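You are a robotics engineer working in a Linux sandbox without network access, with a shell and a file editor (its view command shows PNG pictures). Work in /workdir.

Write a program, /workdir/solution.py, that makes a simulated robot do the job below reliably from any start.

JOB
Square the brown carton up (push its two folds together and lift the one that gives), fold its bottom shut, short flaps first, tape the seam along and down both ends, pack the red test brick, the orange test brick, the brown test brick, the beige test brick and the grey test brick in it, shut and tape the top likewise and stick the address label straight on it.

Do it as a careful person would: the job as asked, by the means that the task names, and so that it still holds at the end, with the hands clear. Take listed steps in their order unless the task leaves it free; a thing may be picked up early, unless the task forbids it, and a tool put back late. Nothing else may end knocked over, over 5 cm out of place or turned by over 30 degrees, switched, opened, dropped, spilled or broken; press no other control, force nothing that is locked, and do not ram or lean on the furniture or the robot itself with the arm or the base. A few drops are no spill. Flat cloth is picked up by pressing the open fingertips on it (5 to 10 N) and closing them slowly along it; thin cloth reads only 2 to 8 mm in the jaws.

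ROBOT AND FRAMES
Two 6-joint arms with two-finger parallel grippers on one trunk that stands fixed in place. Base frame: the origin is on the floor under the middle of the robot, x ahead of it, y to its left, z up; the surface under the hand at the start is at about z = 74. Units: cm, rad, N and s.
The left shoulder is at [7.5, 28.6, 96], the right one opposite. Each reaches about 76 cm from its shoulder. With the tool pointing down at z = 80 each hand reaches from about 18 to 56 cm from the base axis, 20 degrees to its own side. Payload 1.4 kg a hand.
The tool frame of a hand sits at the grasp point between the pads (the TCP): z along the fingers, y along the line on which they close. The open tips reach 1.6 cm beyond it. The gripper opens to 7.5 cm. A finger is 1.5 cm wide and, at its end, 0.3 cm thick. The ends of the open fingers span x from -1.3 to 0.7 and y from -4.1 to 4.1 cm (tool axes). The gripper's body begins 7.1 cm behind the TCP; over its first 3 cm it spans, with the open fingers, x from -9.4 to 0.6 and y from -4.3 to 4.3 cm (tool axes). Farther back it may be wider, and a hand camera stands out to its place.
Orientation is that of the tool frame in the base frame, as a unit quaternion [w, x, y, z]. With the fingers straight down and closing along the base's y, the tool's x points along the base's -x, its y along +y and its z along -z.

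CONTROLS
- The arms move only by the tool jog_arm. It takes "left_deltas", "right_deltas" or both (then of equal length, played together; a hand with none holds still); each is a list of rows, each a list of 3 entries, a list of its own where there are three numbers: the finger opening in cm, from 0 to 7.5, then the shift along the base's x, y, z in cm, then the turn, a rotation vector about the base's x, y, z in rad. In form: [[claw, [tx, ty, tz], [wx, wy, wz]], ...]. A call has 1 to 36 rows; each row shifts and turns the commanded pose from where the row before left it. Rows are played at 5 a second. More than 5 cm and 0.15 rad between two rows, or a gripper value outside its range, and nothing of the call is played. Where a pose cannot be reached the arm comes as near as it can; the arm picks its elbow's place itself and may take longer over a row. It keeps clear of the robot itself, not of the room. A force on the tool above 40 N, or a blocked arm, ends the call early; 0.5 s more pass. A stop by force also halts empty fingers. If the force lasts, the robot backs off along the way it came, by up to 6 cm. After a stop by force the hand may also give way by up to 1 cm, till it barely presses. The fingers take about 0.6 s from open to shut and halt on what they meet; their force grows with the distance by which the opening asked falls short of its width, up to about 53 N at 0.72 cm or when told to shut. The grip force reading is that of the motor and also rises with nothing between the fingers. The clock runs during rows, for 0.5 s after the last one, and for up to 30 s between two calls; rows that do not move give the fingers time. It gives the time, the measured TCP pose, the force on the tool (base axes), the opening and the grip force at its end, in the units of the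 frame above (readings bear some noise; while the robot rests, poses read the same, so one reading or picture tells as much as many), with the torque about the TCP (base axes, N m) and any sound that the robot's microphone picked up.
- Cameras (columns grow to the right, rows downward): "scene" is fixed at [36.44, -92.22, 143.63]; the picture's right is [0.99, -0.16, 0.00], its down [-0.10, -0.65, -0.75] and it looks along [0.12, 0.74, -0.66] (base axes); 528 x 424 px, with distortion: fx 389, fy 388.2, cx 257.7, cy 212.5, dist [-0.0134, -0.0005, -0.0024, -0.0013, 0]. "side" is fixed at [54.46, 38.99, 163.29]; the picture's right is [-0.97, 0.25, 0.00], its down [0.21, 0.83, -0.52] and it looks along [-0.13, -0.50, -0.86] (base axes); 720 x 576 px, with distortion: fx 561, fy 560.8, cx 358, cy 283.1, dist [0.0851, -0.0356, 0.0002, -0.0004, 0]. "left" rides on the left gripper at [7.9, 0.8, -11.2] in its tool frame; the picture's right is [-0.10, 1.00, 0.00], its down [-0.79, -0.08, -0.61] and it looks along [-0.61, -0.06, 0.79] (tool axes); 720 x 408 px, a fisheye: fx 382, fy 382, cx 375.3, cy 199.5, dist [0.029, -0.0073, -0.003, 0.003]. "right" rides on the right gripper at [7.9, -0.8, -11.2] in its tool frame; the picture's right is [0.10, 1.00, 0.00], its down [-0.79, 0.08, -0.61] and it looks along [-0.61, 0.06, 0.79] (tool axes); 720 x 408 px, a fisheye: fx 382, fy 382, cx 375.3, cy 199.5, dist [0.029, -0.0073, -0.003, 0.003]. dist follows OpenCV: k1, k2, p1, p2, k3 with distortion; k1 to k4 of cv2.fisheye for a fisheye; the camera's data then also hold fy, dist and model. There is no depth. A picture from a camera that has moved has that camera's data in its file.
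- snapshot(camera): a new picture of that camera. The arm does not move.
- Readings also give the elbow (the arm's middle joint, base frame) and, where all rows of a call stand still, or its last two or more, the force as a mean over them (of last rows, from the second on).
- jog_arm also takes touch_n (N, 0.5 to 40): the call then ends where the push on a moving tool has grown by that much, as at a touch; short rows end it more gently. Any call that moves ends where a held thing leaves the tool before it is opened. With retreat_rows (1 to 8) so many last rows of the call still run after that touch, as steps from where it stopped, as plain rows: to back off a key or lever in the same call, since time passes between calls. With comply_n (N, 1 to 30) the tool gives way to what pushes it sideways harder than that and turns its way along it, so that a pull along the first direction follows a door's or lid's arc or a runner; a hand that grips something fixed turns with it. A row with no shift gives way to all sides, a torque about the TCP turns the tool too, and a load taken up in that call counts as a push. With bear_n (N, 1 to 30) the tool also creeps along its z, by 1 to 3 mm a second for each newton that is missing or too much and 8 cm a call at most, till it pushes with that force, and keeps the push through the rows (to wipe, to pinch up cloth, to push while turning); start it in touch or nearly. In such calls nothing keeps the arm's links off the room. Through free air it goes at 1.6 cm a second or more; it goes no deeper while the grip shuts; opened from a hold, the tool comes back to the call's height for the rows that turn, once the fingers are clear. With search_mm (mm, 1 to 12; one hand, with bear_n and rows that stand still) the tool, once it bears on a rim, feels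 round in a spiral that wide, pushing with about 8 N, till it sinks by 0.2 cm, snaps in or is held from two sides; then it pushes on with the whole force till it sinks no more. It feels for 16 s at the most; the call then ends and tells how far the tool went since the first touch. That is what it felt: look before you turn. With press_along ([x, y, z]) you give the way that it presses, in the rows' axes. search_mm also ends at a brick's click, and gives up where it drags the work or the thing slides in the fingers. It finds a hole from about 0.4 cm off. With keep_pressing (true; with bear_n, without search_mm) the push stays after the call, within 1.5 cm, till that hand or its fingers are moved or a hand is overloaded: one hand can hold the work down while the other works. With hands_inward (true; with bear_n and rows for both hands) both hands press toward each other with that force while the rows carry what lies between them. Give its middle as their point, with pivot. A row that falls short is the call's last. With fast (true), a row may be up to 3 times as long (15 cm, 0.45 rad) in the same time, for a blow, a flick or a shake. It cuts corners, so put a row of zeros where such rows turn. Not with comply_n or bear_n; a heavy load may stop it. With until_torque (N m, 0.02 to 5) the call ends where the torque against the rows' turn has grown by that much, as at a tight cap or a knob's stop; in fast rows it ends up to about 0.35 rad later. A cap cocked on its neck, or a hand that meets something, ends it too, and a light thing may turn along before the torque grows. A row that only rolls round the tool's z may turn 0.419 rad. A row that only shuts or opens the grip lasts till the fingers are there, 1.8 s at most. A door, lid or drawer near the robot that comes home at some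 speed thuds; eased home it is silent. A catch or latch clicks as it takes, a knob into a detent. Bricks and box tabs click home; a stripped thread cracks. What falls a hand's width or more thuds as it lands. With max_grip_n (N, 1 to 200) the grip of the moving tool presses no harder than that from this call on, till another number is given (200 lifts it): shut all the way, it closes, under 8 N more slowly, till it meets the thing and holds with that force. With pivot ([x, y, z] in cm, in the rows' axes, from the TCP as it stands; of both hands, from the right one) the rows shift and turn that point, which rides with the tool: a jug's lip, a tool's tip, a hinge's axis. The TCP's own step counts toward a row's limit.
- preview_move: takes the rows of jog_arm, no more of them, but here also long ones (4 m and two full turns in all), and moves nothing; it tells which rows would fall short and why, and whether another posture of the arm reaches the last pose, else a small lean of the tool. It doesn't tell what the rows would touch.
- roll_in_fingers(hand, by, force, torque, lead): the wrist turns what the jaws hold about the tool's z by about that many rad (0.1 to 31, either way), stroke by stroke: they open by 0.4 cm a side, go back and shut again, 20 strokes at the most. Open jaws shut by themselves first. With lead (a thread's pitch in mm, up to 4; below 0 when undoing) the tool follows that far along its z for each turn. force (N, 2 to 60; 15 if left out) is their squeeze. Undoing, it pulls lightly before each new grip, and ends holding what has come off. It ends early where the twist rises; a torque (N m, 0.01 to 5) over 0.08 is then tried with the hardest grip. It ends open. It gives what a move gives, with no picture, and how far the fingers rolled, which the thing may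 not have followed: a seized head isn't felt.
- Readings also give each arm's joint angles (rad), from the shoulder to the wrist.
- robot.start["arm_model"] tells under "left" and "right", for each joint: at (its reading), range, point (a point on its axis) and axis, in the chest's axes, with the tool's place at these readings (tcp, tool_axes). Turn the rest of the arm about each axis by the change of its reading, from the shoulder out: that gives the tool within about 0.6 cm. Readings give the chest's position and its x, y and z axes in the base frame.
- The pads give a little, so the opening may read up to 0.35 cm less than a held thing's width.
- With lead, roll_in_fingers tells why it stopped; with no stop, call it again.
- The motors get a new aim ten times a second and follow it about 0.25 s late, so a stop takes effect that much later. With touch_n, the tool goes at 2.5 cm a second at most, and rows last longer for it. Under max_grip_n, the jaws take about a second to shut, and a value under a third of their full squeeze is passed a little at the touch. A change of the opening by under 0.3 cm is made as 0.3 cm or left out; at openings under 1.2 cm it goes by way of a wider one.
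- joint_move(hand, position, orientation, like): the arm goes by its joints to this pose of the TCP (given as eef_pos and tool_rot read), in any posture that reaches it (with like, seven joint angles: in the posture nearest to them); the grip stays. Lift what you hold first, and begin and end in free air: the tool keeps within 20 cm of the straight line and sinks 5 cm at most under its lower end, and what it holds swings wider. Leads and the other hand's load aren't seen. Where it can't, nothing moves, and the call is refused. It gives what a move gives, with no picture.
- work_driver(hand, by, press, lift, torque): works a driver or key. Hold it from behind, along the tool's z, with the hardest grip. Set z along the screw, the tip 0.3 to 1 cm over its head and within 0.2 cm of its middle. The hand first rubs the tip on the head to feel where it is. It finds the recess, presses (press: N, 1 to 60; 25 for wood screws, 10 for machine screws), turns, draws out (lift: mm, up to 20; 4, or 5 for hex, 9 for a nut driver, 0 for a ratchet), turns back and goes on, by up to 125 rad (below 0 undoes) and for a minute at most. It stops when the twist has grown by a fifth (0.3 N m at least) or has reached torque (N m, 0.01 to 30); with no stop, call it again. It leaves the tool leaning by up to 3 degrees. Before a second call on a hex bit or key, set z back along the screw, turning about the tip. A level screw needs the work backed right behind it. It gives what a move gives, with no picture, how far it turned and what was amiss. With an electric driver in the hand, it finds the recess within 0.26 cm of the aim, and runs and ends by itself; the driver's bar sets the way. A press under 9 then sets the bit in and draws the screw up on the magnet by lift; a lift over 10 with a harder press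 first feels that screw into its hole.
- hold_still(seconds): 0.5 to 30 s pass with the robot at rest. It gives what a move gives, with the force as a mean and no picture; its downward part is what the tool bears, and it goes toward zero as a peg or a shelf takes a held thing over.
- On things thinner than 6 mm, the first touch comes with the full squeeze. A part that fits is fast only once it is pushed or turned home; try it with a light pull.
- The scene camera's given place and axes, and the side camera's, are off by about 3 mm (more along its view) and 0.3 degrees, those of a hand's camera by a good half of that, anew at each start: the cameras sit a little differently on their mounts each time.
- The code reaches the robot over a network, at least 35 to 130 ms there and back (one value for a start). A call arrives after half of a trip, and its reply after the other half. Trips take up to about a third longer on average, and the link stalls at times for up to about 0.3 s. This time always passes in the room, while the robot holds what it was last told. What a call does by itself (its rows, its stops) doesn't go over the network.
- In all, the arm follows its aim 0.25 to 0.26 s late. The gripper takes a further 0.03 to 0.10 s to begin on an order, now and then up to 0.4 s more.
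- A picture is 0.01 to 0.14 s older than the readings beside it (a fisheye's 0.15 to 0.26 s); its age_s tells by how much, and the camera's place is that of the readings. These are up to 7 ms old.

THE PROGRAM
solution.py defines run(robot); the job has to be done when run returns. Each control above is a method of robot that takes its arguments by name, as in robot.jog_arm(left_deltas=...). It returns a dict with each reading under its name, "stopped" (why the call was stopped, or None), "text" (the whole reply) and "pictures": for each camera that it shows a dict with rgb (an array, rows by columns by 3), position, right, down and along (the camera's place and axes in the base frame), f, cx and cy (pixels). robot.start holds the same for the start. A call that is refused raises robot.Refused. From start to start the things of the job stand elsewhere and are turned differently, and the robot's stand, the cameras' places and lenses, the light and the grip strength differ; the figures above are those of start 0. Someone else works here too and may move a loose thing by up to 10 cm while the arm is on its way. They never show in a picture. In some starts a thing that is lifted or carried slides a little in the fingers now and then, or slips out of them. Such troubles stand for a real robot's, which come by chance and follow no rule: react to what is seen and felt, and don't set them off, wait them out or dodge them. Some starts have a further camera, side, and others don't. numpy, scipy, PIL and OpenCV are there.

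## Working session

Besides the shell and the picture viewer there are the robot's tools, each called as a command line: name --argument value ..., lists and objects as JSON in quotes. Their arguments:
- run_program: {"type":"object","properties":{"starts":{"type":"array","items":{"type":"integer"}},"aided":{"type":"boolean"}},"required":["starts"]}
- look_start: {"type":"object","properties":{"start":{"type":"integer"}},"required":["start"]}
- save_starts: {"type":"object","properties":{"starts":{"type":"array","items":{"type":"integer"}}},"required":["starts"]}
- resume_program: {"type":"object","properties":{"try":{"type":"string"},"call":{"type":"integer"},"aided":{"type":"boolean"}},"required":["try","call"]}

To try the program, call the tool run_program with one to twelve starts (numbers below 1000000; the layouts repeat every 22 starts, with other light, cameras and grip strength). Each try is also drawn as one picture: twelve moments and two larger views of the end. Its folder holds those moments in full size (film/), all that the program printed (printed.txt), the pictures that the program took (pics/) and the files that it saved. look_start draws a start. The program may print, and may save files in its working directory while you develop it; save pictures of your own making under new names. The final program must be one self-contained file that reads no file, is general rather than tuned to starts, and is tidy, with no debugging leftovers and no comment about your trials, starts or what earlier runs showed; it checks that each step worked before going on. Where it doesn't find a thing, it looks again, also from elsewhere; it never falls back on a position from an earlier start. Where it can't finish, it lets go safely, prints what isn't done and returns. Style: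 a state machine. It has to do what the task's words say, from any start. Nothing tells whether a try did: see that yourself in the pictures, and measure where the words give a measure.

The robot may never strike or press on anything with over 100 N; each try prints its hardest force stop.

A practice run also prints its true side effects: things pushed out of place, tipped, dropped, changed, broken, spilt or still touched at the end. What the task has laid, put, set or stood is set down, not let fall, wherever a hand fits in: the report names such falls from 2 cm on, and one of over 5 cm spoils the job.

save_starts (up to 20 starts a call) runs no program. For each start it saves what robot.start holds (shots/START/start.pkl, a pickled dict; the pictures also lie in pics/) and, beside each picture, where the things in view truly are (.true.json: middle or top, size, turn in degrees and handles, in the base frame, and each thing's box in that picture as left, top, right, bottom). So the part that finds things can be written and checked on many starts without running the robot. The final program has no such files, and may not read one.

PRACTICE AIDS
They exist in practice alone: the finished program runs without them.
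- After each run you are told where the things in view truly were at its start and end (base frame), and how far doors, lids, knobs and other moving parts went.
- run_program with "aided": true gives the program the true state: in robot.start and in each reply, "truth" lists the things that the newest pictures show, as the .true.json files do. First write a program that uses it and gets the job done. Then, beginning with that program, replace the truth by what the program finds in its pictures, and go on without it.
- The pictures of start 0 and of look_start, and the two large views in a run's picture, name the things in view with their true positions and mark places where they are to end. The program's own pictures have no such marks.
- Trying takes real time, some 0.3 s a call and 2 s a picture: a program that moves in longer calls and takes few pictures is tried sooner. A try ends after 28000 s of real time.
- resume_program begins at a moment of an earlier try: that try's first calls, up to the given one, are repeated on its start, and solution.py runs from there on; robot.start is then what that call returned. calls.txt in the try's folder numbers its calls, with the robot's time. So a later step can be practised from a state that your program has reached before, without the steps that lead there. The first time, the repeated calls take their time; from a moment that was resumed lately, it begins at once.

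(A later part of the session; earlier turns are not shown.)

run_program --starts '[314,321,322,357]'

```text
start 314: the program ran to its end; ended at 686 s after 313 calls; force stops 0; side effects: none; picture: runs/086_start314/film.png
truly, at the start (base frame, cm): brown carton middle [52.3, -22.7, 74.2], turned -92.0 degrees; test brick middle [41.3, -2.2, 75.6], turned -140.0 degrees; brown carton inside top [47.9, -22.5, 82.8], turned -92.0 degrees; test brick middle [41.0, 9.8, 75.6], turned -5.0 degrees; test brick middle [53.4, -2.2, 75.6], turned -77.0 degrees; test brick middle [43.0, 22.2, 75.6], turned 148.0 degrees; test brick middle [60.3, 18.6, 75.6], turned 35.0 degrees; address label middle [68.9, -0.4, 81.5], turned -51.0 degrees; brown carton left bottom flap middle [43.5, -18.9, 74.9], turned to 0.0 degrees (shut 90.0, open 0.0); brown carton front bottom flap middle [43.0, -22.4, 74.2], turned to 0.0 degrees (shut 90.0, open 0.0); brown carton left wall middle [52.4, -19.2, 74.9], turned to 2.0 degrees (shut 90.0, open 0.0); brown carton back bottom flap middle [42.4, -39.4, 75.2], turned to 0.0 degrees (shut 90.0, open 0.0); brown carton left top flap middle [61.4, -19.4, 74.9], turned to 0.0 degrees (shut 90.0, open 0.0); brown carton front top flap middle [61.7, -22.9, 74.2], turned to 0.0 degrees (shut 90.0, open 0.0); brown carton right bottom flap middle [42.7, -42.9, 74.5], turned to -0.0 degrees (shut 90.0, open 0.0); brown carton back wall middle [51.8, -39.6, 75.2], turned to 178.0 degrees (shut 90.0, open 0.0)
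truly, at the end (base frame, cm): brown carton middle [38.0, -33.1, 87.6], turned -56.0 degrees; test brick middle [41.3, -2.2, 75.6], turned -140.0 degrees; brown carton inside top [45.2, -28.3, 92.1], turned -56.0 degrees; test brick middle [41.0, 9.8, 75.6], turned -5.0 degrees; test brick middle [53.4, -2.2, 75.6], turned -77.0 degrees; test brick middle [43.0, 22.2, 75.6], turned 148.0 degrees; test brick middle [60.3, 18.6, 75.6], turned 35.0 degrees; address label middle [68.9, -0.4, 81.5], turned -51.0 degrees; brown carton front bottom flap middle [40.8, -31.2, 95.3], turned to 53.4 degrees (shut 90.0, open 0.0); brown carton right bottom flap middle [49.9, -35.0, 92.3], turned to 89.9 degrees (shut 90.0, open 0.0); brown carton right wall middle [52.1, -38.7, 87.6], turned to 87.7 degrees (shut 90.0, open 0.0); brown carton left bottom flap middle [40.8, -22.1, 92.2], turned to 91.3 degrees (shut 90.0, open 0.0); brown carton back bottom flap middle [49.9, -25.9, 95.3], turned to 53.4 degrees (shut 90.0, open 0.0); brown carton front top flap middle [38.0, -33.1, 78.3], turned to 1.0 degrees (shut 90.0, open 0.0); brown carton right top flap middle [52.1, -38.7, 78.7], turned to 0.1 degrees (shut 90.0, open 0.0); brown carton left wall middle [38.6, -18.4, 87.6], turned to 87.7 degrees (shut 90.0, open 0.0)
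truly, parts that move: brown carton left bottom flap turns from 90 (shut) to 0 (open) degrees: 0 at the start, 0 to 151.6 on the way, 91.3 at the end; brown carton front bottom flap turns from 90 (shut) to 0 (open) degrees: 0 at the start, -3.6 to 90.3 on the way, 53.4 at the end; brown carton left wall turns from 90 (shut) to 0 (open) degrees: 2 at the start, 2 to 102.6 on the way, 87.7 at the end; brown carton back bottom flap turns from 90 (shut) to 0 (open) degrees: 0 at the start, -18.1 to 90.3 on the way, 53.4 at the end; brown carton left top flap turns from 90 (shut) to 0 (open) degrees: 0 at the start, 0 to 0 on the way, 0 at the end; brown carton front top flap turns from 90 (shut) to 0 (open) degrees: 0 at the start, -0.6 to 2.6 on the way, 1 at the end; brown carton right bottom flap turns from 90 (shut) to 0 (open) degrees: -0 at the start, -0.3 to 148.5 on the way, 89.9 at the end; brown carton back wall turns from 90 (shut) to 0 (open) degrees: 178 at the start, 45 to 178 on the way, 92.3 at the end
0 s: survey
28 s: clear_gun
76 s: slide_carton
94 s: open_carton
134 s: square
171 s: stand_up
206 s: stage_gun
232 s: crease_flaps
265 s: short_flaps
333 s: long_flaps
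371 s: shut_flaps
409 s: tape
  tape: the taping was stopped
449 s: seek_carton
485 s: tape
485 s: shut_flaps
  shut_flaps: the carton has strayed from the work place
500 s: shift_carton
538 s: shut_flaps
576 s: tape
  tape: the right arm did not get through
606 s: tape
  tape: the taping was stopped
618 s: seek_carton
  seek_carton: the tape gun is not in the hand
634 s: seek_gun
  seek_gun: the tape gun was not found
644 s: seek_gun
  seek_gun: the tape gun was not found
649 s: seek_gun
  seek_gun: the tape gun was not found
654 s: seek_gun
  seek_gun: the tape gun was not found
660 s: seek_gun
  seek_gun: the tape gun was not found
666 s: seek_gun
  seek_gun: the tape gun was not found
671 s: seek_gun
  seek_gun: the tape gun was not found
Gave up at seek_gun. Not done: shutting and taping the bottom, packing the red brick, packing the orange brick, packing the brown brick, packing the beige brick, packing the grey brick, shutting and taping the top, sticking the label on, putting the tape gun back.

start 321: the program ran to its end; ended at 842 s after 373 calls; force stops 0; side effects: none; picture: runs/086_start321/film.png
truly, at the start (base frame, cm): test brick middle [42.6, 3.3, 75.6], turned -75.0 degrees; brown carton inside top [47.0, -15.3, 82.8], turned -92.0 degrees; test brick middle [45.7, 13.2, 75.6], turned -11.0 degrees; test brick middle [55.3, 1.1, 75.6], turned -2.0 degrees; test brick middle [51.2, 32.2, 75.6], turned 78.0 degrees; test brick middle [67.0, 24.5, 75.6], turned 167.0 degrees; address label middle [68.4, 4.5, 81.5], turned -100.0 degrees; brown carton left bottom flap middle [42.6, -11.6, 74.9], turned to 0.0 degrees (shut 90.0, open 0.0); brown carton front bottom flap middle [42.0, -15.1, 74.2], turned to 0.0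 degrees (shut 90.0, open 0.0); brown carton left wall middle [51.5, -12.0, 74.9], turned to 2.0 degrees (shut 90.0, open 0.0); brown carton back bottom flap middle [41.4, -32.1, 75.2], turned to 0.0 degrees (shut 90.0, open 0.0); brown carton right bottom flap middle [41.7, -35.6, 74.5], turned to -0.0 degrees (shut 90.0, open 0.0); brown carton back wall middle [50.8, -32.5, 75.2], turned to 178.0 degrees (shut 90.0, open 0.0); brown carton left top flap middle [60.5, -12.3, 74.9], turned to 0.0 degrees (shut 90.0, open 0.0)
truly, at the end (base frame, cm): brown carton middle [36.4, -33.2, 87.6], turned -57.0 degrees; test brick middle [42.6, 3.3, 75.6], turned -75.0 degrees; brown carton inside top [43.7, -28.5, 92.1], turned -57.0 degrees; test brick middle [45.7, 13.2, 75.6], turned -11.0 degrees; test brick middle [55.3, 1.1, 75.6], turned -2.0 degrees; test brick middle [51.2, 32.2, 75.6], turned 78.0 degrees; test brick middle [67.0, 24.5, 75.6], turned 167.0 degrees; address label middle [68.4, 4.5, 81.5], turned -100.0 degrees; red tape gun middle [66.1, -69.9, 76.9], turned 60.0 degrees; brown carton right top flap middle [50.4, -39.1, 78.7], turned to -0.2 degrees (shut 90.0, open 0.0); brown carton right wall middle [50.4, -39.1, 87.6], turned to 87.7 degrees (shut 90.0, open 0.0); brown carton right bottom flap middle [48.2, -35.3, 92.2], turned to 91.3 degrees (shut 90.0, open 0.0); brown carton left wall middle [37.3, -18.5, 87.6], turned to 87.7 degrees (shut 90.0, open 0.0); brown carton left bottom flap middle [39.5, -22.3, 92.3], turned to 90.7 degrees (shut 90.0, open 0.0)
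truly, parts that move: brown carton left bottom flap turns from 90 (shut) to 0 (open) degrees: 0 at the start, 0 to 150.6 on the way, 90.7 at the end; brown carton front bottom flap turns from 90 (shut) to 0 (open) degrees: 0 at the start, -2.6 to 90.3 on the way, 90.3 at the end; brown carton left wall turns from 90 (shut) to 0 (open) degrees: 2 at the start, 2 to 98.8 on the way, 87.7 at the end; brown carton back bottom flap turns from 90 (shut) to 0 (open) degrees: 0 at the start, -7.8 to 90.3 on the way, 90.3 at the end; brown carton right bottom flap turns from 90 (shut) to 0 (open) degrees: -0 at the start, -3.2 to 151.6 on the way, 91.3 at the end; brown carton back wall turns from 90 (shut) to 0 (open) degrees: 178 at the start, 45 to 178 on the way, 92.3 at the end; brown carton left top flap turns from 90 (shut) to 0 (open) degrees: 0 at the start, 0 to 2.2 on the way, 1 at the end; brown carton right wall turns from 90 (shut) to 0 (open) degrees: 2 at the start, 2 to 135 on the way, 87.7 at the end
0 s: survey
26 s: clear_gun
78 s: slide_carton
96 s: open_carton
137 s: square
177 s: stand_up
212 s: stage_gun
212 s: crease_flaps
245 s: short_flaps
310 s: long_flaps
346 s: shut_flaps
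380 s: tape
  tape: the taping was stopped
443 s: seek_carton
477 s: tape
477 s: shut_flaps
515 s: tape
  tape: the taping was stopped
577 s: seek_carton
610 s: tape
610 s: shut_flaps
649 s: tape
  tape: the taping was stopped
711 s: seek_carton
746 s: tape
746 s: shut_flaps
785 s: tape
  tape: the tape gun is not in the hand
817 s: seek_gun
822 s: tape
  tape: a move was refused: row 1 steps farther than a row can; nothing moved
831 s: tape
  tape: a move was refused: row 1 steps farther than a row can; nothing moved
831 s: tape
  tape: a move was refused: row 1 steps farther than a row can; nothing moved
Gave up at tape. Not done: shutting and taping the bottom, packing the red brick, packing the orange brick, packing the brown brick, packing the beige brick, packing the grey brick, shutting and taping the top, sticking the label on, putting the tape gun back.

start 322: the program ran to its end; ended at 1479 s after 656 calls; force stops 0; side effects: none; picture: runs/086_start322/film.png
truly, at the start (base frame, cm): brown carton middle [48.3, -12.7, 74.2], turned -76.0 degrees; test brick middle [46.6, 38.7, 75.6], turned 72.0 degrees; brown carton inside top [44.0, -13.7, 82.8], turned -76.0 degrees; test brick middle [42.3, 5.3, 75.6], turned -6.0 degrees; test brick middle [68.2, 26.3, 75.6], turned 84.0 degrees; test brick middle [45.5, 22.9, 75.6], turned 82.0 degrees; test brick middle [53.4, 10.3, 75.6], turned -85.0 degrees; address label middle [66.5, 10.8, 81.5], turned -120.0 degrees; brown carton left bottom flap middle [38.7, -11.4, 74.9], turned to 0.0 degrees (shut 90.0, open 0.0); brown carton front bottom flap middle [39.2, -14.9, 74.2], turned to 0.0 degrees (shut 90.0, open 0.0); brown carton left wall middle [47.5, -9.3, 74.9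], turned to 2.0 degrees (shut 90.0, open 0.0); brown carton left top flap middle [56.2, -7.2, 74.9], turned to 0.0 degrees (shut 90.0, open 0.0); brown carton front top flap middle [57.4, -10.5, 74.2], turned to 0.0 degrees (shut 90.0, open 0.0); brown carton back bottom flap middle [43.1, -31.4, 75.2], turned to 0.0 degrees (shut 90.0, open 0.0); brown carton back wall middle [52.3, -29.2, 75.2], turned to 178.0 degrees (shut 90.0, open 0.0); brown carton right bottom flap middle [44.3, -34.7, 74.5], turned to -0.0 degrees (shut 90.0, open 0.0)
truly, at the end (base frame, cm): brown carton middle [50.3, -20.6, 79.2], turned -59.0 degrees; test brick middle [51.3, -27.0, 76.3], turned -62.0 degrees; brown carton inside top [42.9, -25.1, 74.8], turned -59.0 degrees; test brick middle [47.2, -29.5, 76.3], turned -58.0 degrees; test brick middle [42.5, -32.2, 76.3], turned -59.0 degrees; test brick middle [44.6, -19.6, 76.3], turned 118.0 degrees; test brick middle [39.1, -23.0, 76.3], turned 120.0 degrees; address label middle [46.3, -23.1, 84.5], turned -150.0 degrees; brown carton back top flap middle [39.4, -27.7, 84.3], turned to 90.0 degrees (shut 90.0, open 0.0); brown carton right top flap middle [47.0, -32.0, 83.9], turned to 90.0 degrees (shut 90.0, open 0.0); brown carton back wall middle [35.7, -29.9, 79.2], turned to 91.2 degrees (shut 90.0, open 0.0); brown carton right wall middle [49.3, -35.7, 79.2], turned to 88.8 degrees (shut 90.0, open 0.0); red tape gun middle [53.6, -51.6, 76.9], turned 29.0 degrees; brown carton front top flap middle [46.6, -22.9, 84.3], turned to 90.3 degrees (shut 90.0, open 0.0); brown carton left top flap middle [39.0, -18.5, 83.9], turned to 90.0 degrees (shut 90.0, open 0.0); brown carton back bottom flap middle [39.4, -27.7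, 74.2], turned to 90.0 degrees (shut 90.0, open 0.0)
truly, parts that move: brown carton left bottom flap turns from 90 (shut) to 0 (open) degrees: 0 at the start, 0 to 156.3 on the way, 89.7 at the end; brown carton front bottom flap turns from 90 (shut) to 0 (open) degrees: 0 at the start, -5.8 to 90.5 on the way, 90 at the end; brown carton left wall turns from 90 (shut) to 0 (open) degrees: 2 at the start, 2 to 102.7 on the way, 88.8 at the end; brown carton left top flap turns from 90 (shut) to 0 (open) degrees: 0 at the start, 0 to 133.3 on the way, 90 at the end; brown carton front top flap turns from 90 (shut) to 0 (open) degrees: 0 at the start, -16 to 90.3 on the way, 90.3 at the end; brown carton back bottom flap turns from 90 (shut) to 0 (open) degrees: 0 at the start, -11.7 to 90.3 on the way, 90 at the end; brown carton back wall turns from 90 (shut) to 0 (open) degrees: 178 at the start, 45 to 178 on the way, 91.2 at the end; brown carton right bottom flap turns from 90 (shut) to 0 (open) degrees: -0 at the start, -1.3 to 142.7 on the way, 89.7 at the end
0 s: survey
28 s: clear_gun
76 s: slide_carton
95 s: open_carton
133 s: square
172 s: stand_up
208 s: stage_gun
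208 s: crease_flaps
241 s: short_flaps
306 s: long_flaps
342 s: shut_flaps
  shut_flaps: the carton has strayed from the work place
354 s: shift_carton
392 s: shut_flaps
  shut_flaps: the left hand does not hold both long flaps
428 s: seek_carton
442 s: shut_flaps
478 s: tape
599 s: stow_gun
619 s: check_tape
640 s: lay_over
666 s: stand_upright
703 s: pack
719 s: set_brick
732 s: pack
750 s: put_brick
770 s: pack
783 s: put_brick
802 s: pack
825 s: set_brick
840 s: pack
858 s: put_brick
876 s: pack
894 s: set_brick
906 s: pack
925 s: put_brick
942 s: pack
961 s: set_brick
970 s: pack
991 s: put_brick
1013 s: pack
1013 s: spread_flaps
1034 s: short_flaps
1104 s: long_flaps
1168 s: shut_flaps
1201 s: tape
1316 s: stow_gun
1335 s: check_tape
1356 s: fetch_label
1376 s: stick_label
1414 s: rub_label
1450 s: return_gun
The carton is packed, taped and labelled.

start 357: the program ran to its end; ended at 1499 s after 675 calls; force stops 0; side effects: none; picture: runs/086_start357/film.png
truly, at the start (base frame, cm): test brick middle [41.5, 0.0, 75.6], turned 161.0 degrees; brown carton inside top [47.5, -26.5, 82.8], turned -90.0 degrees; test brick middle [62.4, 11.6, 75.6], turned 161.0 degrees; test brick middle [46.0, -10.4, 75.6], turned 5.0 degrees; test brick middle [50.2, 13.1, 75.6], turned 167.0 degrees; test brick middle [55.0, -6.0, 75.6], turned -97.0 degrees; address label middle [63.5, -2.0, 81.5], turned -90.0 degrees; brown carton left bottom flap middle [43.0, -23.0, 74.9], turned to 0.0 degrees (shut 90.0, open 0.0); brown carton front bottom flap middle [42.6, -26.5, 74.2], turned to 0.0 degrees (shut 90.0, open 0.0); brown carton left wall middle [52.0, -23.0, 74.9], turned to 2.0 degrees (shut 90.0, open 0.0); brown carton back bottom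 flap middle [42.6, -43.5, 75.2], turned to 0.0 degrees (shut 90.0, open 0.0); brown carton left top flap middle [61.0, -23.0, 74.9], turned to 0.0 degrees (shut 90.0, open 0.0); brown carton front top flap middle [61.4, -26.5, 74.2], turned to 0.0 degrees (shut 90.0, open 0.0); brown carton right bottom flap middle [43.0, -47.0, 74.5], turned to -0.0 degrees (shut 90.0, open 0.0); brown carton back wall middle [52.0, -43.5, 75.2], turned to 178.0 degrees (shut 90.0, open 0.0); label feeder middle [66.1, -2.0, 77.7], turned -90.0 degrees
truly, at the end (base frame, cm): brown carton middle [51.8, -26.9, 79.2], turned -63.0 degrees; test brick middle [52.2, -32.8, 76.3], turned 117.0 degrees; brown carton inside top [44.0, -30.8, 74.8], turned -63.0 degrees; test brick middle [48.0, -35.3, 76.3], turned 114.0 degrees; test brick middle [43.1, -37.6, 76.3], turned -64.0 degrees; test brick middle [46.2, -25.2, 76.3], turned -67.0 degrees; test brick middle [40.6, -28.3, 76.3], turned -64.0 degrees; address label middle [47.0, -28.5, 84.5], turned -154.0 degrees; brown carton back top flap middle [40.3, -33.1, 84.3], turned to 90.0 degrees (shut 90.0, open 0.0); brown carton right top flap middle [47.6, -38.0, 83.9], turned to 90.0 degrees (shut 90.0, open 0.0); brown carton back wall middle [36.4, -35.0, 79.2], turned to 91.2 degrees (shut 90.0, open 0.0); brown carton right wall middle [49.6, -41.8, 79.2], turned to 88.8 degrees (shut 90.0, open 0.0); brown carton front top flap middle [47.9, -28.8, 84.3], turned to 90.2 degrees (shut 90.0, open 0.0); brown carton left top flap middle [40.6, -23.9, 83.9], turned to 90.0 degrees (shut 90.0, open 0.0); brown carton back bottom flap middle [40.3, -33.1, 74.2], turned to 90.0 degrees (shut 90.0, open 0.0); brown carton right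 bottom flap middle [47.6, -38.0, 74.5], turned to 89.7 degrees (shut 90.0, open 0.0)
truly, parts that move: brown carton left bottom flap turns from 90 (shut) to 0 (open) degrees: 0 at the start, 0 to 155.8 on the way, 89.7 at the end; brown carton front bottom flap turns from 90 (shut) to 0 (open) degrees: 0 at the start, -3 to 90.4 on the way, 90 at the end; brown carton left wall turns from 90 (shut) to 0 (open) degrees: 2 at the start, 2 to 117.3 on the way, 88.8 at the end; brown carton back bottom flap turns from 90 (shut) to 0 (open) degrees: 0 at the start, -8.7 to 90.3 on the way, 90 at the end; brown carton left top flap turns from 90 (shut) to 0 (open) degrees: 0 at the start, 0 to 133.2 on the way, 90 at the end; brown carton front top flap turns from 90 (shut) to 0 (open) degrees: 0 at the start, -10.2 to 90.3 on the way, 90.2 at the end; brown carton right bottom flap turns from 90 (shut) to 0 (open) degrees: -0 at the start, -1.4 to 147.2 on the way, 89.7 at the end; brown carton back wall turns from 90 (shut) to 0 (open) degrees: 178 at the start, 45 to 178 on the way, 91.2 at the end
0 s: survey
26 s: clear_gun
74 s: slide_carton
  slide_carton: the carton did not slide to its place
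93 s: slide_carton
107 s: open_carton
145 s: square
184 s: stand_up
  stand_up: the arm has too little room for the flap
184 s: shift_tube
200 s: square
237 s: stand_up
275 s: stage_gun
302 s: crease_flaps
334 s: short_flaps
399 s: long_flaps
434 s: shut_flaps
  shut_flaps: the carton has strayed from the work place
446 s: shift_carton
485 s: shut_flaps
521 s: tape
637 s: stow_gun
656 s: check_tape
677 s: lay_over
705 s: stand_upright
736 s: pack
756 s: put_brick
775 s: pack
792 s: set_brick
805 s: pack
823 s: put_brick
843 s: pack
  pack: the brown brick has been moved
853 s: pack
862 s: put_brick
880 s: pack
896 s: set_brick
906 s: pack
928 s: put_brick
956 s: pack
  pack: the brick is not in the hand
974 s: seek_bricks
997 s: pack
1023 s: put_brick
1042 s: pack
1042 s: spread_flaps
1062 s: short_flaps
1128 s: long_flaps
1189 s: shut_flaps
1225 s: tape
1338 s: stow_gun
1355 s: check_tape
1375 s: fetch_label
1394 s: stick_label
1436 s: rub_label
1471 s: return_gun
The carton is packed, taped and labelled.
```

```bash
cd /workdir; awk '$2>375 && $2<480' runs/086_start321/calls.txt | tr '\n' ';'; echo; echo; awk '$2>400 && $2<640' runs/086_start314/calls.txt | tr '\n' ';'; echo; awk '$2>780' runs/086_start321/calls.txt | tr '\n' ';'; cat dev/x; ls runs/086_start321/pics | wc -l; ls runs/086_start321/pics | tail -50 | tr '\n' ' '
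```

```text
165 380.5 s jog_arm;166 380.5 s snapshot;167 380.6 s snapshot;168 380.8 s snapshot;169 390.0 s jog_arm;170 391.0 s jog_arm;171 391.1 s snapshot;172 393.4 s jog_arm;173 394.9 s jog_arm;174 397.1 s jog_arm;175 402.8 s jog_arm;176 408.0 s jog_arm;177 409.0 s jog_arm;178 410.0 s jog_arm;179 410.1 s snapshot;180 410.2 s snapshot;181 410.2 s snapshot;182 413.4 s jog_arm;183 417.0 s jog_arm;184 420.4 s jog_arm;185 422.6 s jog_arm;186 425.2 s jog_arm;187 429.4 s jog_arm;188 430.4 s jog_arm;189 433.0 s jog_arm;190 435.4 s jog_arm;191 440.9 s jog_arm;192 443.2 s jog_arm;193 444.8 s jog_arm;194 446.6 s jog_arm;195 452.0 s jog_arm;196 457.2 s jog_arm;197 458.2 s jog_arm;198 461.0 s jog_arm;199 462.4 s jog_arm;200 464.1 s jog_arm;201 464.2 s snapshot;202 469.2 s jog_arm;203 476.1 s jog_arm;204 477.1 s hold_still;205 477.2 s snapshot;206 477.3 s snapshot;207 477.4 s snapshot;

175 400.8 s jog_arm;176 403.2 s jog_arm;177 408.9 s jog_arm;178 409.1 s snapshot;179 409.2 s snapshot;180 409.3 s snapshot;181 417.9 s jog_arm;182 418.9 s jog_arm;183 419.0 s snapshot;184 421.4 s jog_arm;185 423.0 s jog_arm;186 425.2 s jog_arm;187 430.4 s jog_arm;188 435.4 s jog_arm;189 436.5 s jog_arm;190 437.6 s jog_arm;191 437.7 s snapshot;192 437.8 s snapshot;193 437.9 s snapshot;194 441.1 s jog_arm;195 445.1 s jog_arm;196 447.1 s jog_arm;197 449.3 s jog_arm;198 451.4 s jog_arm;199 453.3 s jog_arm;200 459.3 s jog_arm;201 464.1 s jog_arm;202 465.3 s jog_arm;203 466.4 s jog_arm;204 469.3 s jog_arm;205 470.7 s jog_arm;206 472.5 s jog_arm;207 472.6 s snapshot;208 477.6 s jog_arm;209 484.3 s jog_arm;210 485.4 s hold_still;211 485.5 s snapshot;212 485.6 s snapshot;213 485.8 s snapshot;214 492.2 s jog_arm;215 498.2 s jog_arm;216 499.3 s jog_arm;217 500.3 s jog_arm;218 500.4 s snapshot;219 500.6 s snapshot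;220 500.7 s snapshot;221 509.7 s jog_arm;222 515.8 s jog_arm;223 516.9 s jog_arm;224 520.8 s jog_arm;225 523.2 s jog_arm;226 525.8 s jog_arm;227 533.1 s jog_arm;228 537.0 s jog_arm;229 538.2 s hold_still;230 538.3 s snapshot;231 538.4 s snapshot;232 538.6 s snapshot;233 545.5 s jog_arm;234 551.2 s jog_arm;235 552.3 s jog_arm;236 553.3 s jog_arm;237 553.4 s snapshot;238 553.5 s snapshot;239 553.7 s snapshot;240 559.8 s jog_arm;241 561.0 s jog_arm;242 561.1 s snapshot;243 561.3 s snapshot;244 566.0 s jog_arm;245 568.0 s jog_arm;246 570.5 s jog_arm;247 576.2 s jog_arm;248 576.3 s snapshot;249 576.4 s snapshot;250 576.5 s snapshot;251 585.3 s jog_arm;252 586.3 s jog_arm;253 587.4 s jog_arm;254 587.5 s snapshot;255 589.8 s jog_arm;256 591.2 s jog_arm;257 593.4 s jog_arm;258 599.0 s jog_arm;259 602.0 s jog_arm;260 606.1 s jog_arm;261 607.3 s jog_arm;262 609.4 s jog_arm;263 610.2 s jog_arm;264 611.2 s jog_arm;265 611.3 s snapshot;266 611.5 s snapshot;267 611.6 s snapshot;268 615.6 s jog_arm;269 617.5 s jog_arm;270 618.5 s jog_arm;271 620.3 s jog_arm;272 626.0 s jog_arm;273 630.8 s jog_arm;274 632.4 s jog_arm;275 633.9 s jog_arm;276 638.6 s jog_arm;
340 784.6 s jog_arm;341 784.7 s snapshot;342 784.8 s snapshot;343 784.9 s snapshot;344 793.9 s jog_arm;345 794.8 s jog_arm;346 795.8 s jog_arm;347 795.9 s snapshot;348 798.2 s jog_arm;349 799.8 s jog_arm;350 802.0 s jog_arm;351 807.3 s jog_arm;352 810.6 s jog_arm;353 811.8 s jog_arm;354 813.5 s jog_arm;355 815.1 s jog_arm;356 816.6 s jog_arm;357 821.4 s jog_arm;358 822.5 s hold_still;359 822.5 s snapshot;360 822.6 s snapshot;361 822.7 s snapshot;362 830.8 s jog_arm;363 833.9 s jog_arm;364 835.7 s jog_arm;365 840.2 s jog_arm;#!/bin/bash
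# usage: dev/x [try call]... < experiment source
cd /workdir; mkdir -p exps; n=$(ls exps | wc -l); cat > exps/e$n.py
R="["; while [ -n "$1" ]; do R="$R(\"$1\", $2), "; shift 2; done; R="$R]"
(cat src/a_base.py src/b_rig.py $(ls src/[c-z]_*.py) dev/harness.py $(ls dev/common.py 2>/dev/null) exps/e$n.py; echo; echo "RESUME = $R") > solution.py; python3 -m py_compile solution.py && echo built e$n
208
311_scene.json 311_scene.png 312_left.json 312_left.png 317_scene.json 317_scene.png 318_left.json 318_left.png 319_right.json 319_right.png 323_right.json 323_right.png 330_scene.json 330_scene.png 331_left.json 331_left.png 332_right.json 332_right.png 354_right.json 354_right.png 358_scene.json 358_scene.png 359_left.json 359_left.png 360_right.json 360_right.png 365_scene.json 365_scene.png 366_left.json 366_left.png 367_right.json 367_right.png 372_scene.json 372_scene.png 373_left.json 373_left.png 378_scene.json 378_scene.png 379_left.json 379_left.png 380_right.json 380_right.png 384_right.json 384_right.png 396_scene.json 396_scene.png 397_left.json 397_left.png 398_right.json 398_right.png 
```

View /workdir/runs/086_start314/film.png

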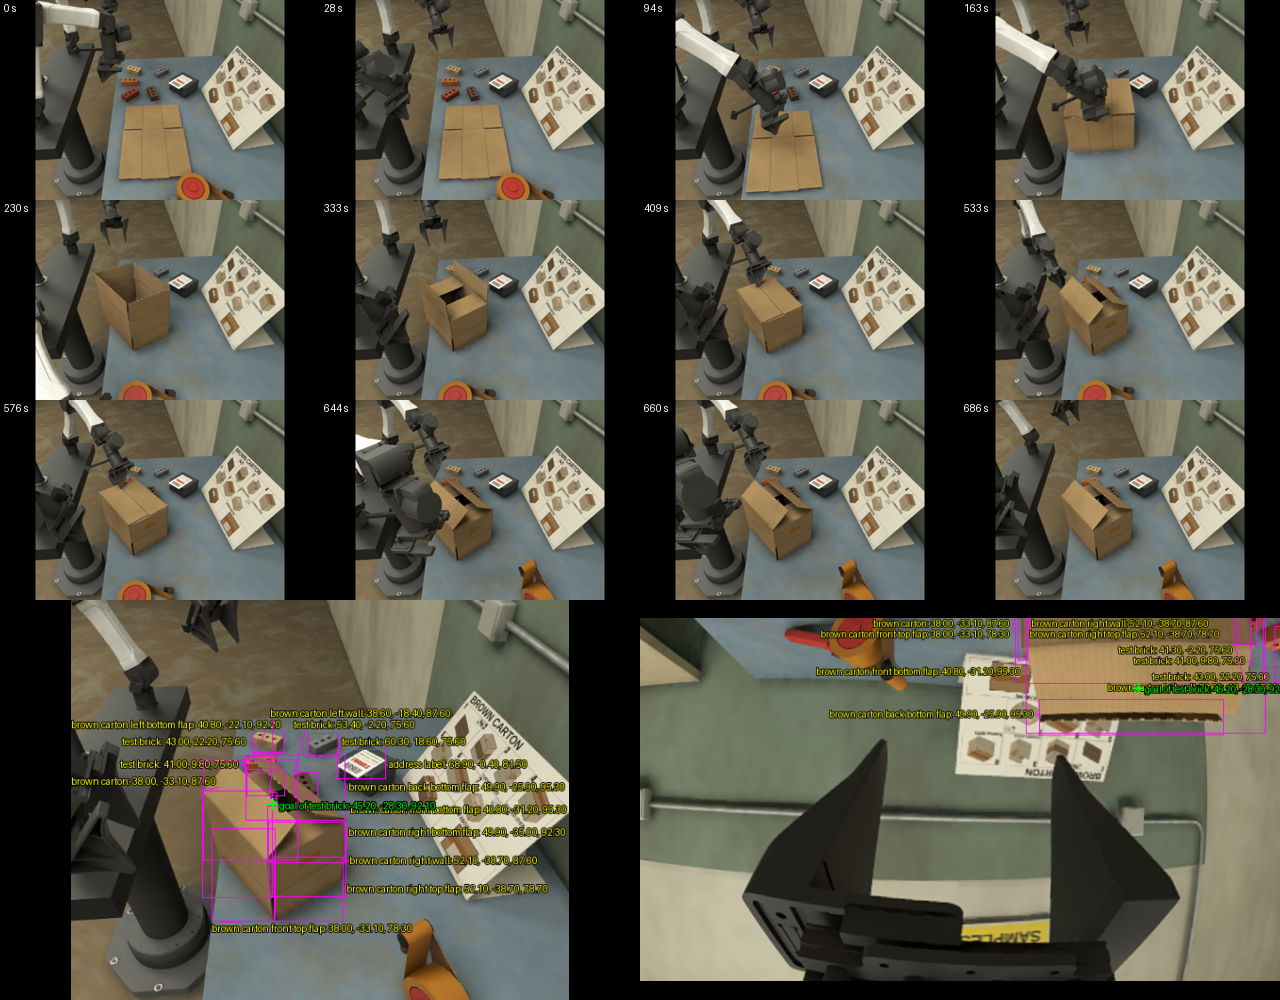

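View /workdir/runs/086_start321/film.png

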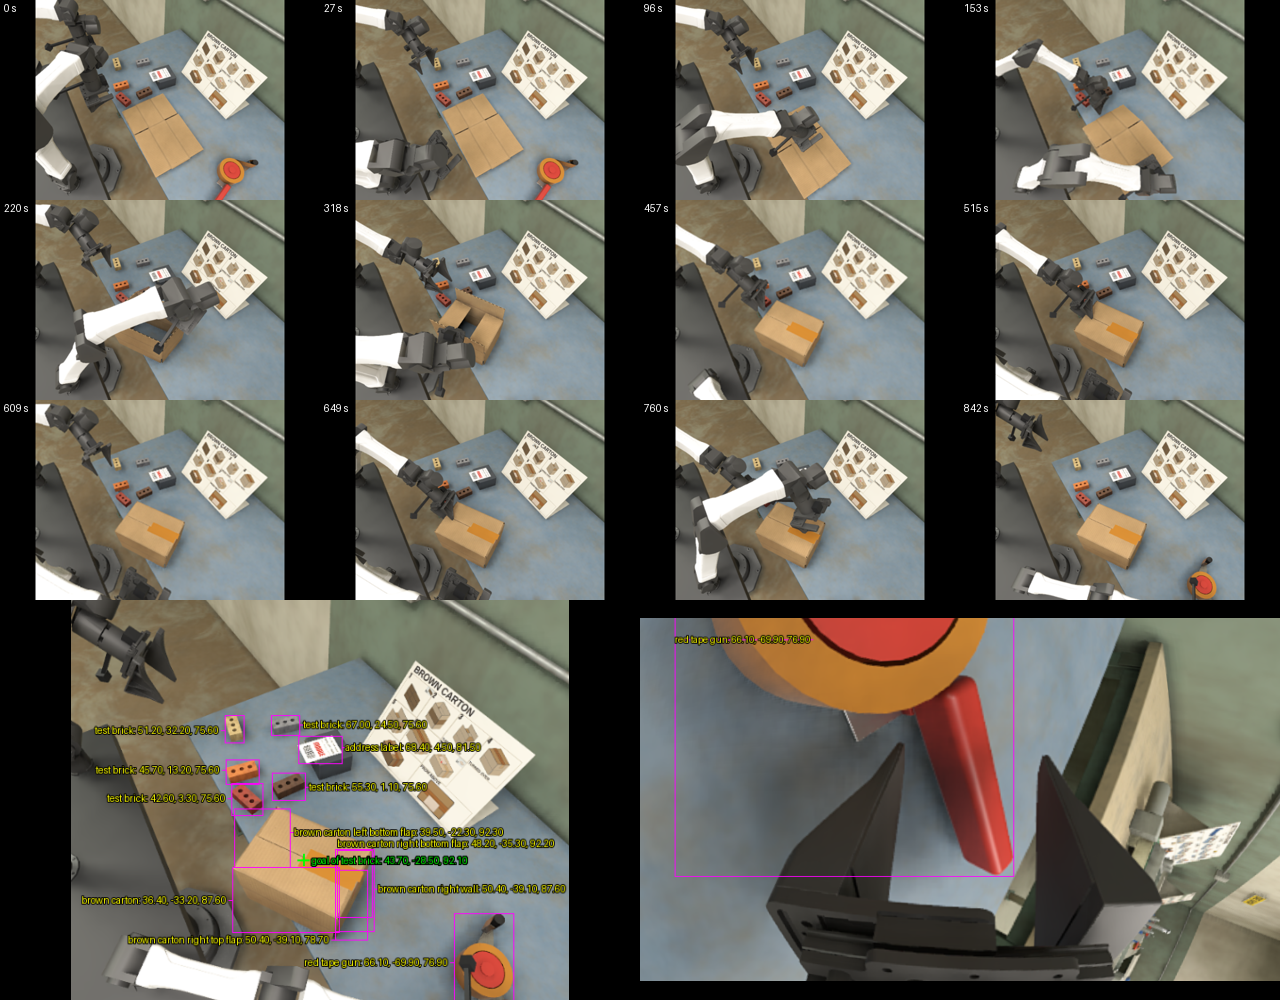

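```bash
cd /workdir; d(){ awk -v a=$2 -v b=$3 '$2>a && $2<b {printf "%s:%.1f%s ", $1, $2-p, ($4=="snapshot"?"s":"")} {p=$2}' runs/$1/calls.txt; echo; }; d 086_start322 505 560; d 086_start357 550 600; d 086_start321 409 448; d 086_start321 543 580;  d 086_start321 678 715; d 084_start319 395 432; d 084_start319 528 566; d 084_start319 660 705; d 086_start314 436 455; d 086_start314 592 640; grep -h -B12 -A1 -m1 -E "roll \[-2\. +1.4 78" runs/083_start26{4,6}/log.txt runs/082_start281/log.txt | cut -c1-240; diff <(sed -n '/^class Rig/,/^class /p' runs/083_start264/solution.py) <(sed -n '/^class Rig/,/^class /p' tmp/solution_R6.py) | head -60;  diff <(sed -n '/^class Taping/,/def stow_gun/p' runs/083_start264/solution.py) <(sed -n '/^class Taping/,/def stow_gun/p' tmp/solution_R6.py)
```

```text
218:1.0 219:1.1 220:0.1s 221:0.1s 222:0.1s 223:3.0 224:3.2 225:3.2 226:2.6 227:2.6 228:4.1 229:1.2 230:0.9 231:2.4 232:6.6 233:2.8 234:4.2 235:1.0 236:2.5 237:1.8 238:2.8 239:1.0 240:0.9 241:0.1s 242:0.0s 243:0.1s 244:4.1 
244:2.9 245:3.2 246:3.2 247:2.2 248:2.6 249:4.0 250:1.0 251:2.4 252:6.5 253:3.0 254:4.2 255:2.4 256:2.0 257:2.8 258:1.0 259:0.9 260:0.1s 261:0.1s 262:0.1s 263:4.0 
178:1.0 179:0.1s 180:0.1s 181:0.0s 182:3.2 183:3.6 184:3.4 185:2.2 186:2.6 187:4.2 188:1.0 189:2.6 190:2.4 191:5.5 192:2.3 193:1.6 194:1.8 
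234:1.0 235:0.9 236:0.1s 237:0.1s 238:0.1s 239:3.1 240:3.6 241:3.2 242:2.6 243:2.6 244:4.0 245:1.0 246:2.6 247:3.1 248:4.8 249:2.3 250:1.6 
293:1.2 294:0.1s 295:0.1s 296:0.1s 297:3.0 298:3.6 299:3.3 300:2.2 301:2.6 302:4.2 303:1.0 304:2.5 305:1.9 306:6.1 307:2.3 308:1.6 309:1.8 
165:1.0 166:0.1s 167:0.1s 168:0.2s 169:2.9 170:3.6 171:3.3 172:2.4 173:2.7 174:4.0 175:2.6 176:2.9 177:5.2 178:2.5 179:1.6 180:1.8 
222:1.0 223:0.1s 224:0.1s 225:0.2s 226:3.0 227:3.6 228:3.2 229:2.9 230:2.6 231:4.0 232:1.1 233:2.6 234:2.2 235:6.0 236:2.4 237:1.6 
279:5.1 280:1.0 281:1.0 282:0.1s 283:0.1s 284:0.2s 285:3.0 286:3.7 287:3.3 288:2.2 289:2.6 290:4.2 291:1.0 292:2.7 293:6.6 294:3.1 295:4.2 296:1.0 297:2.2 
189:1.1 190:1.1 191:0.1s 192:0.1s 193:0.1s 194:3.2 195:4.0 196:2.0 197:2.2 198:2.1 199:1.9 
257:2.2 258:5.6 259:3.0 260:4.1 261:1.2 262:2.1 263:0.8 264:1.0 265:0.1s 266:0.2s 267:0.1s 268:4.0 269:1.9 270:1.0 271:1.8 272:5.7 273:4.8 274:1.6 275:1.5 276:4.7 
   TRUE #200 gun fit [-0.05 -0.45  0.32 -0.96 -1.79  1.11] 96/145 kbf 90; fbf 90; lbf 94; lw 88; rbf 93; carton [36.9, -31.0, 87.6] yaw -57.0 tilt 90; pe gun [58.0, -47.3, 108.2] yaw 106.0 tilt 92
   #201 roll [-15.6  -5.8 107. ] -> [ -0.2 -15.7  -6. ] rips 0 true [ -0.2 -16.3  -6. ] h 106 axis [0.02 0.  ] F [ 0. -2. -1.] box [ 0.9 -0.3] 1 left [-1.1 10.8 -1.7]
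   #202 roll [-13.6  -5.8 107. ] -> [ -0.5 -12.7  -6. ] rips 0 true [ -1.  -14.2  -6.2] h 106 axis [-0.    0.02] F [-1. -5. -3.] box [ 0.9 -0.3] 1 left [-1.3 10.8 -1.7]
#203 t467 jog r p[ 56.6 -44.4 106.6] F[ 1. -3. -8.] w2.18 heard: rip
   #203 roll [-13.6  -2.5 107. ] -> [ -0.5 -13.   -3. ] rips 1 true [ -1.2 -14.3  -3.3] h 105 axis [-0.01  0.03] F [-1. -3. -8.] box [ 0.9 -0.6] 1 left [-1.3 10.8 -1.7]
#204 t469 jog r p[ 56.6 -44.4 108.8] F[-4.  1. -9.] w2.18 heard: rip
   #204 roll [-13.6  -0.1 107. ] -> [ -0.5 -12.9  -0.7] rips 2 true [ -1.  -14.2  -0.9] h 105 axis [-0.01  0.01] F [-3.  3. -9.] box [ 0.9 -0.6] 1 left [-1.3 10.8 -1.7]
   #205 roll [-13.6  -0.1 105. ] -> [ -0.5 -13.7  -0.5] rips 2 true [ -0.7 -14.2  -0.6] h 104 axis [0.01 0.  ] F [ 1. -7. -3.] box [ 0.9 -0.6] 1 left [-1.2 10.8 -1.7]
   #206 roll [-11.1   2.6  86. ] -> [  0.1 -11.1   2.7] rips 2 true [ -0.3 -11.7   2.7] h 84 axis [0.02 0.  ] F [ 2. -7.  0.] box [ 0.9 -0.6] 1 left [-1.2 10.8 -1.7]
#207 t478 jog r p[ 52.  -36.9 112.8] F[-2. -0.  1.] w2.18 heard: rip
   #207 roll [-11.1   1.4  86. ] -> [  0.1 -11.2   1.4] rips 3 true [ -0.4 -11.5   1.4] h 85 axis [0.02 0.01] F [-2.  1.  1.] box [ 0.9 -0.6] 1 left [-1.2 10.8 -1.7]
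#208 t485 jog r p[ 45.7 -27.1 112.8] F[ 4. -3.  6.] w2.18 heard: rip, rip
   #208 roll [-2.   1.4 78. ] -> [ 0.2 -2.2  1.4] rips 5 true [ 0.2 -3.   1.5] h 75 axis [ 0.03 -0.01] F [ 2. -4.  6.] box [ 0.9 -0.6] 1 left [-1.2 10.8 -1.7]
   #213 roll [-2.5  2.8 78. ] -> [ 0.2 -2.6  2.8] rips 5 true [ 0.  -2.9  2.8] h 76 axis [ 0.03 -0.01] F [-3.  4. -9.] box [ 0.9 -0.5] 1 left [4.7 7.4 0.7]
32,34d31
<     def force(self, hand):
<         return np.array(self.last.get(hand + "_mean force", self.last[hand + "_wrist_force"]))
< 
27d26
<         self.note("roll %s -> %s rips %d" % (np.round(steps[-1][:3], 1), self.roller_place().round(1), self.rig.heard["rip"]), roller=True)
48d46
<         self.note("gun fit %s %d/%d" % (gun.numbers, gun.matched, gun.seen))
110c108,109
<             roll((END, -1.5, 40), (END, -1.5, 40, (-2.5, 0)), (END, -1.7, 40, (-force, -0.3)), left=[self.bearing((0, push, -20)) for push in (0, 2, 5)])
---
>             roll((END, -1.5, 40), (END, -1.5, 40, (-2.5, 0)), (END, -1.7, 40, (-force, -0.3)),
>                  left=[self.bearing((0, push, -20)) for push in (0, 2, 5)])
151d149
<         self.note("rips %s" % self.rig.heard)
```

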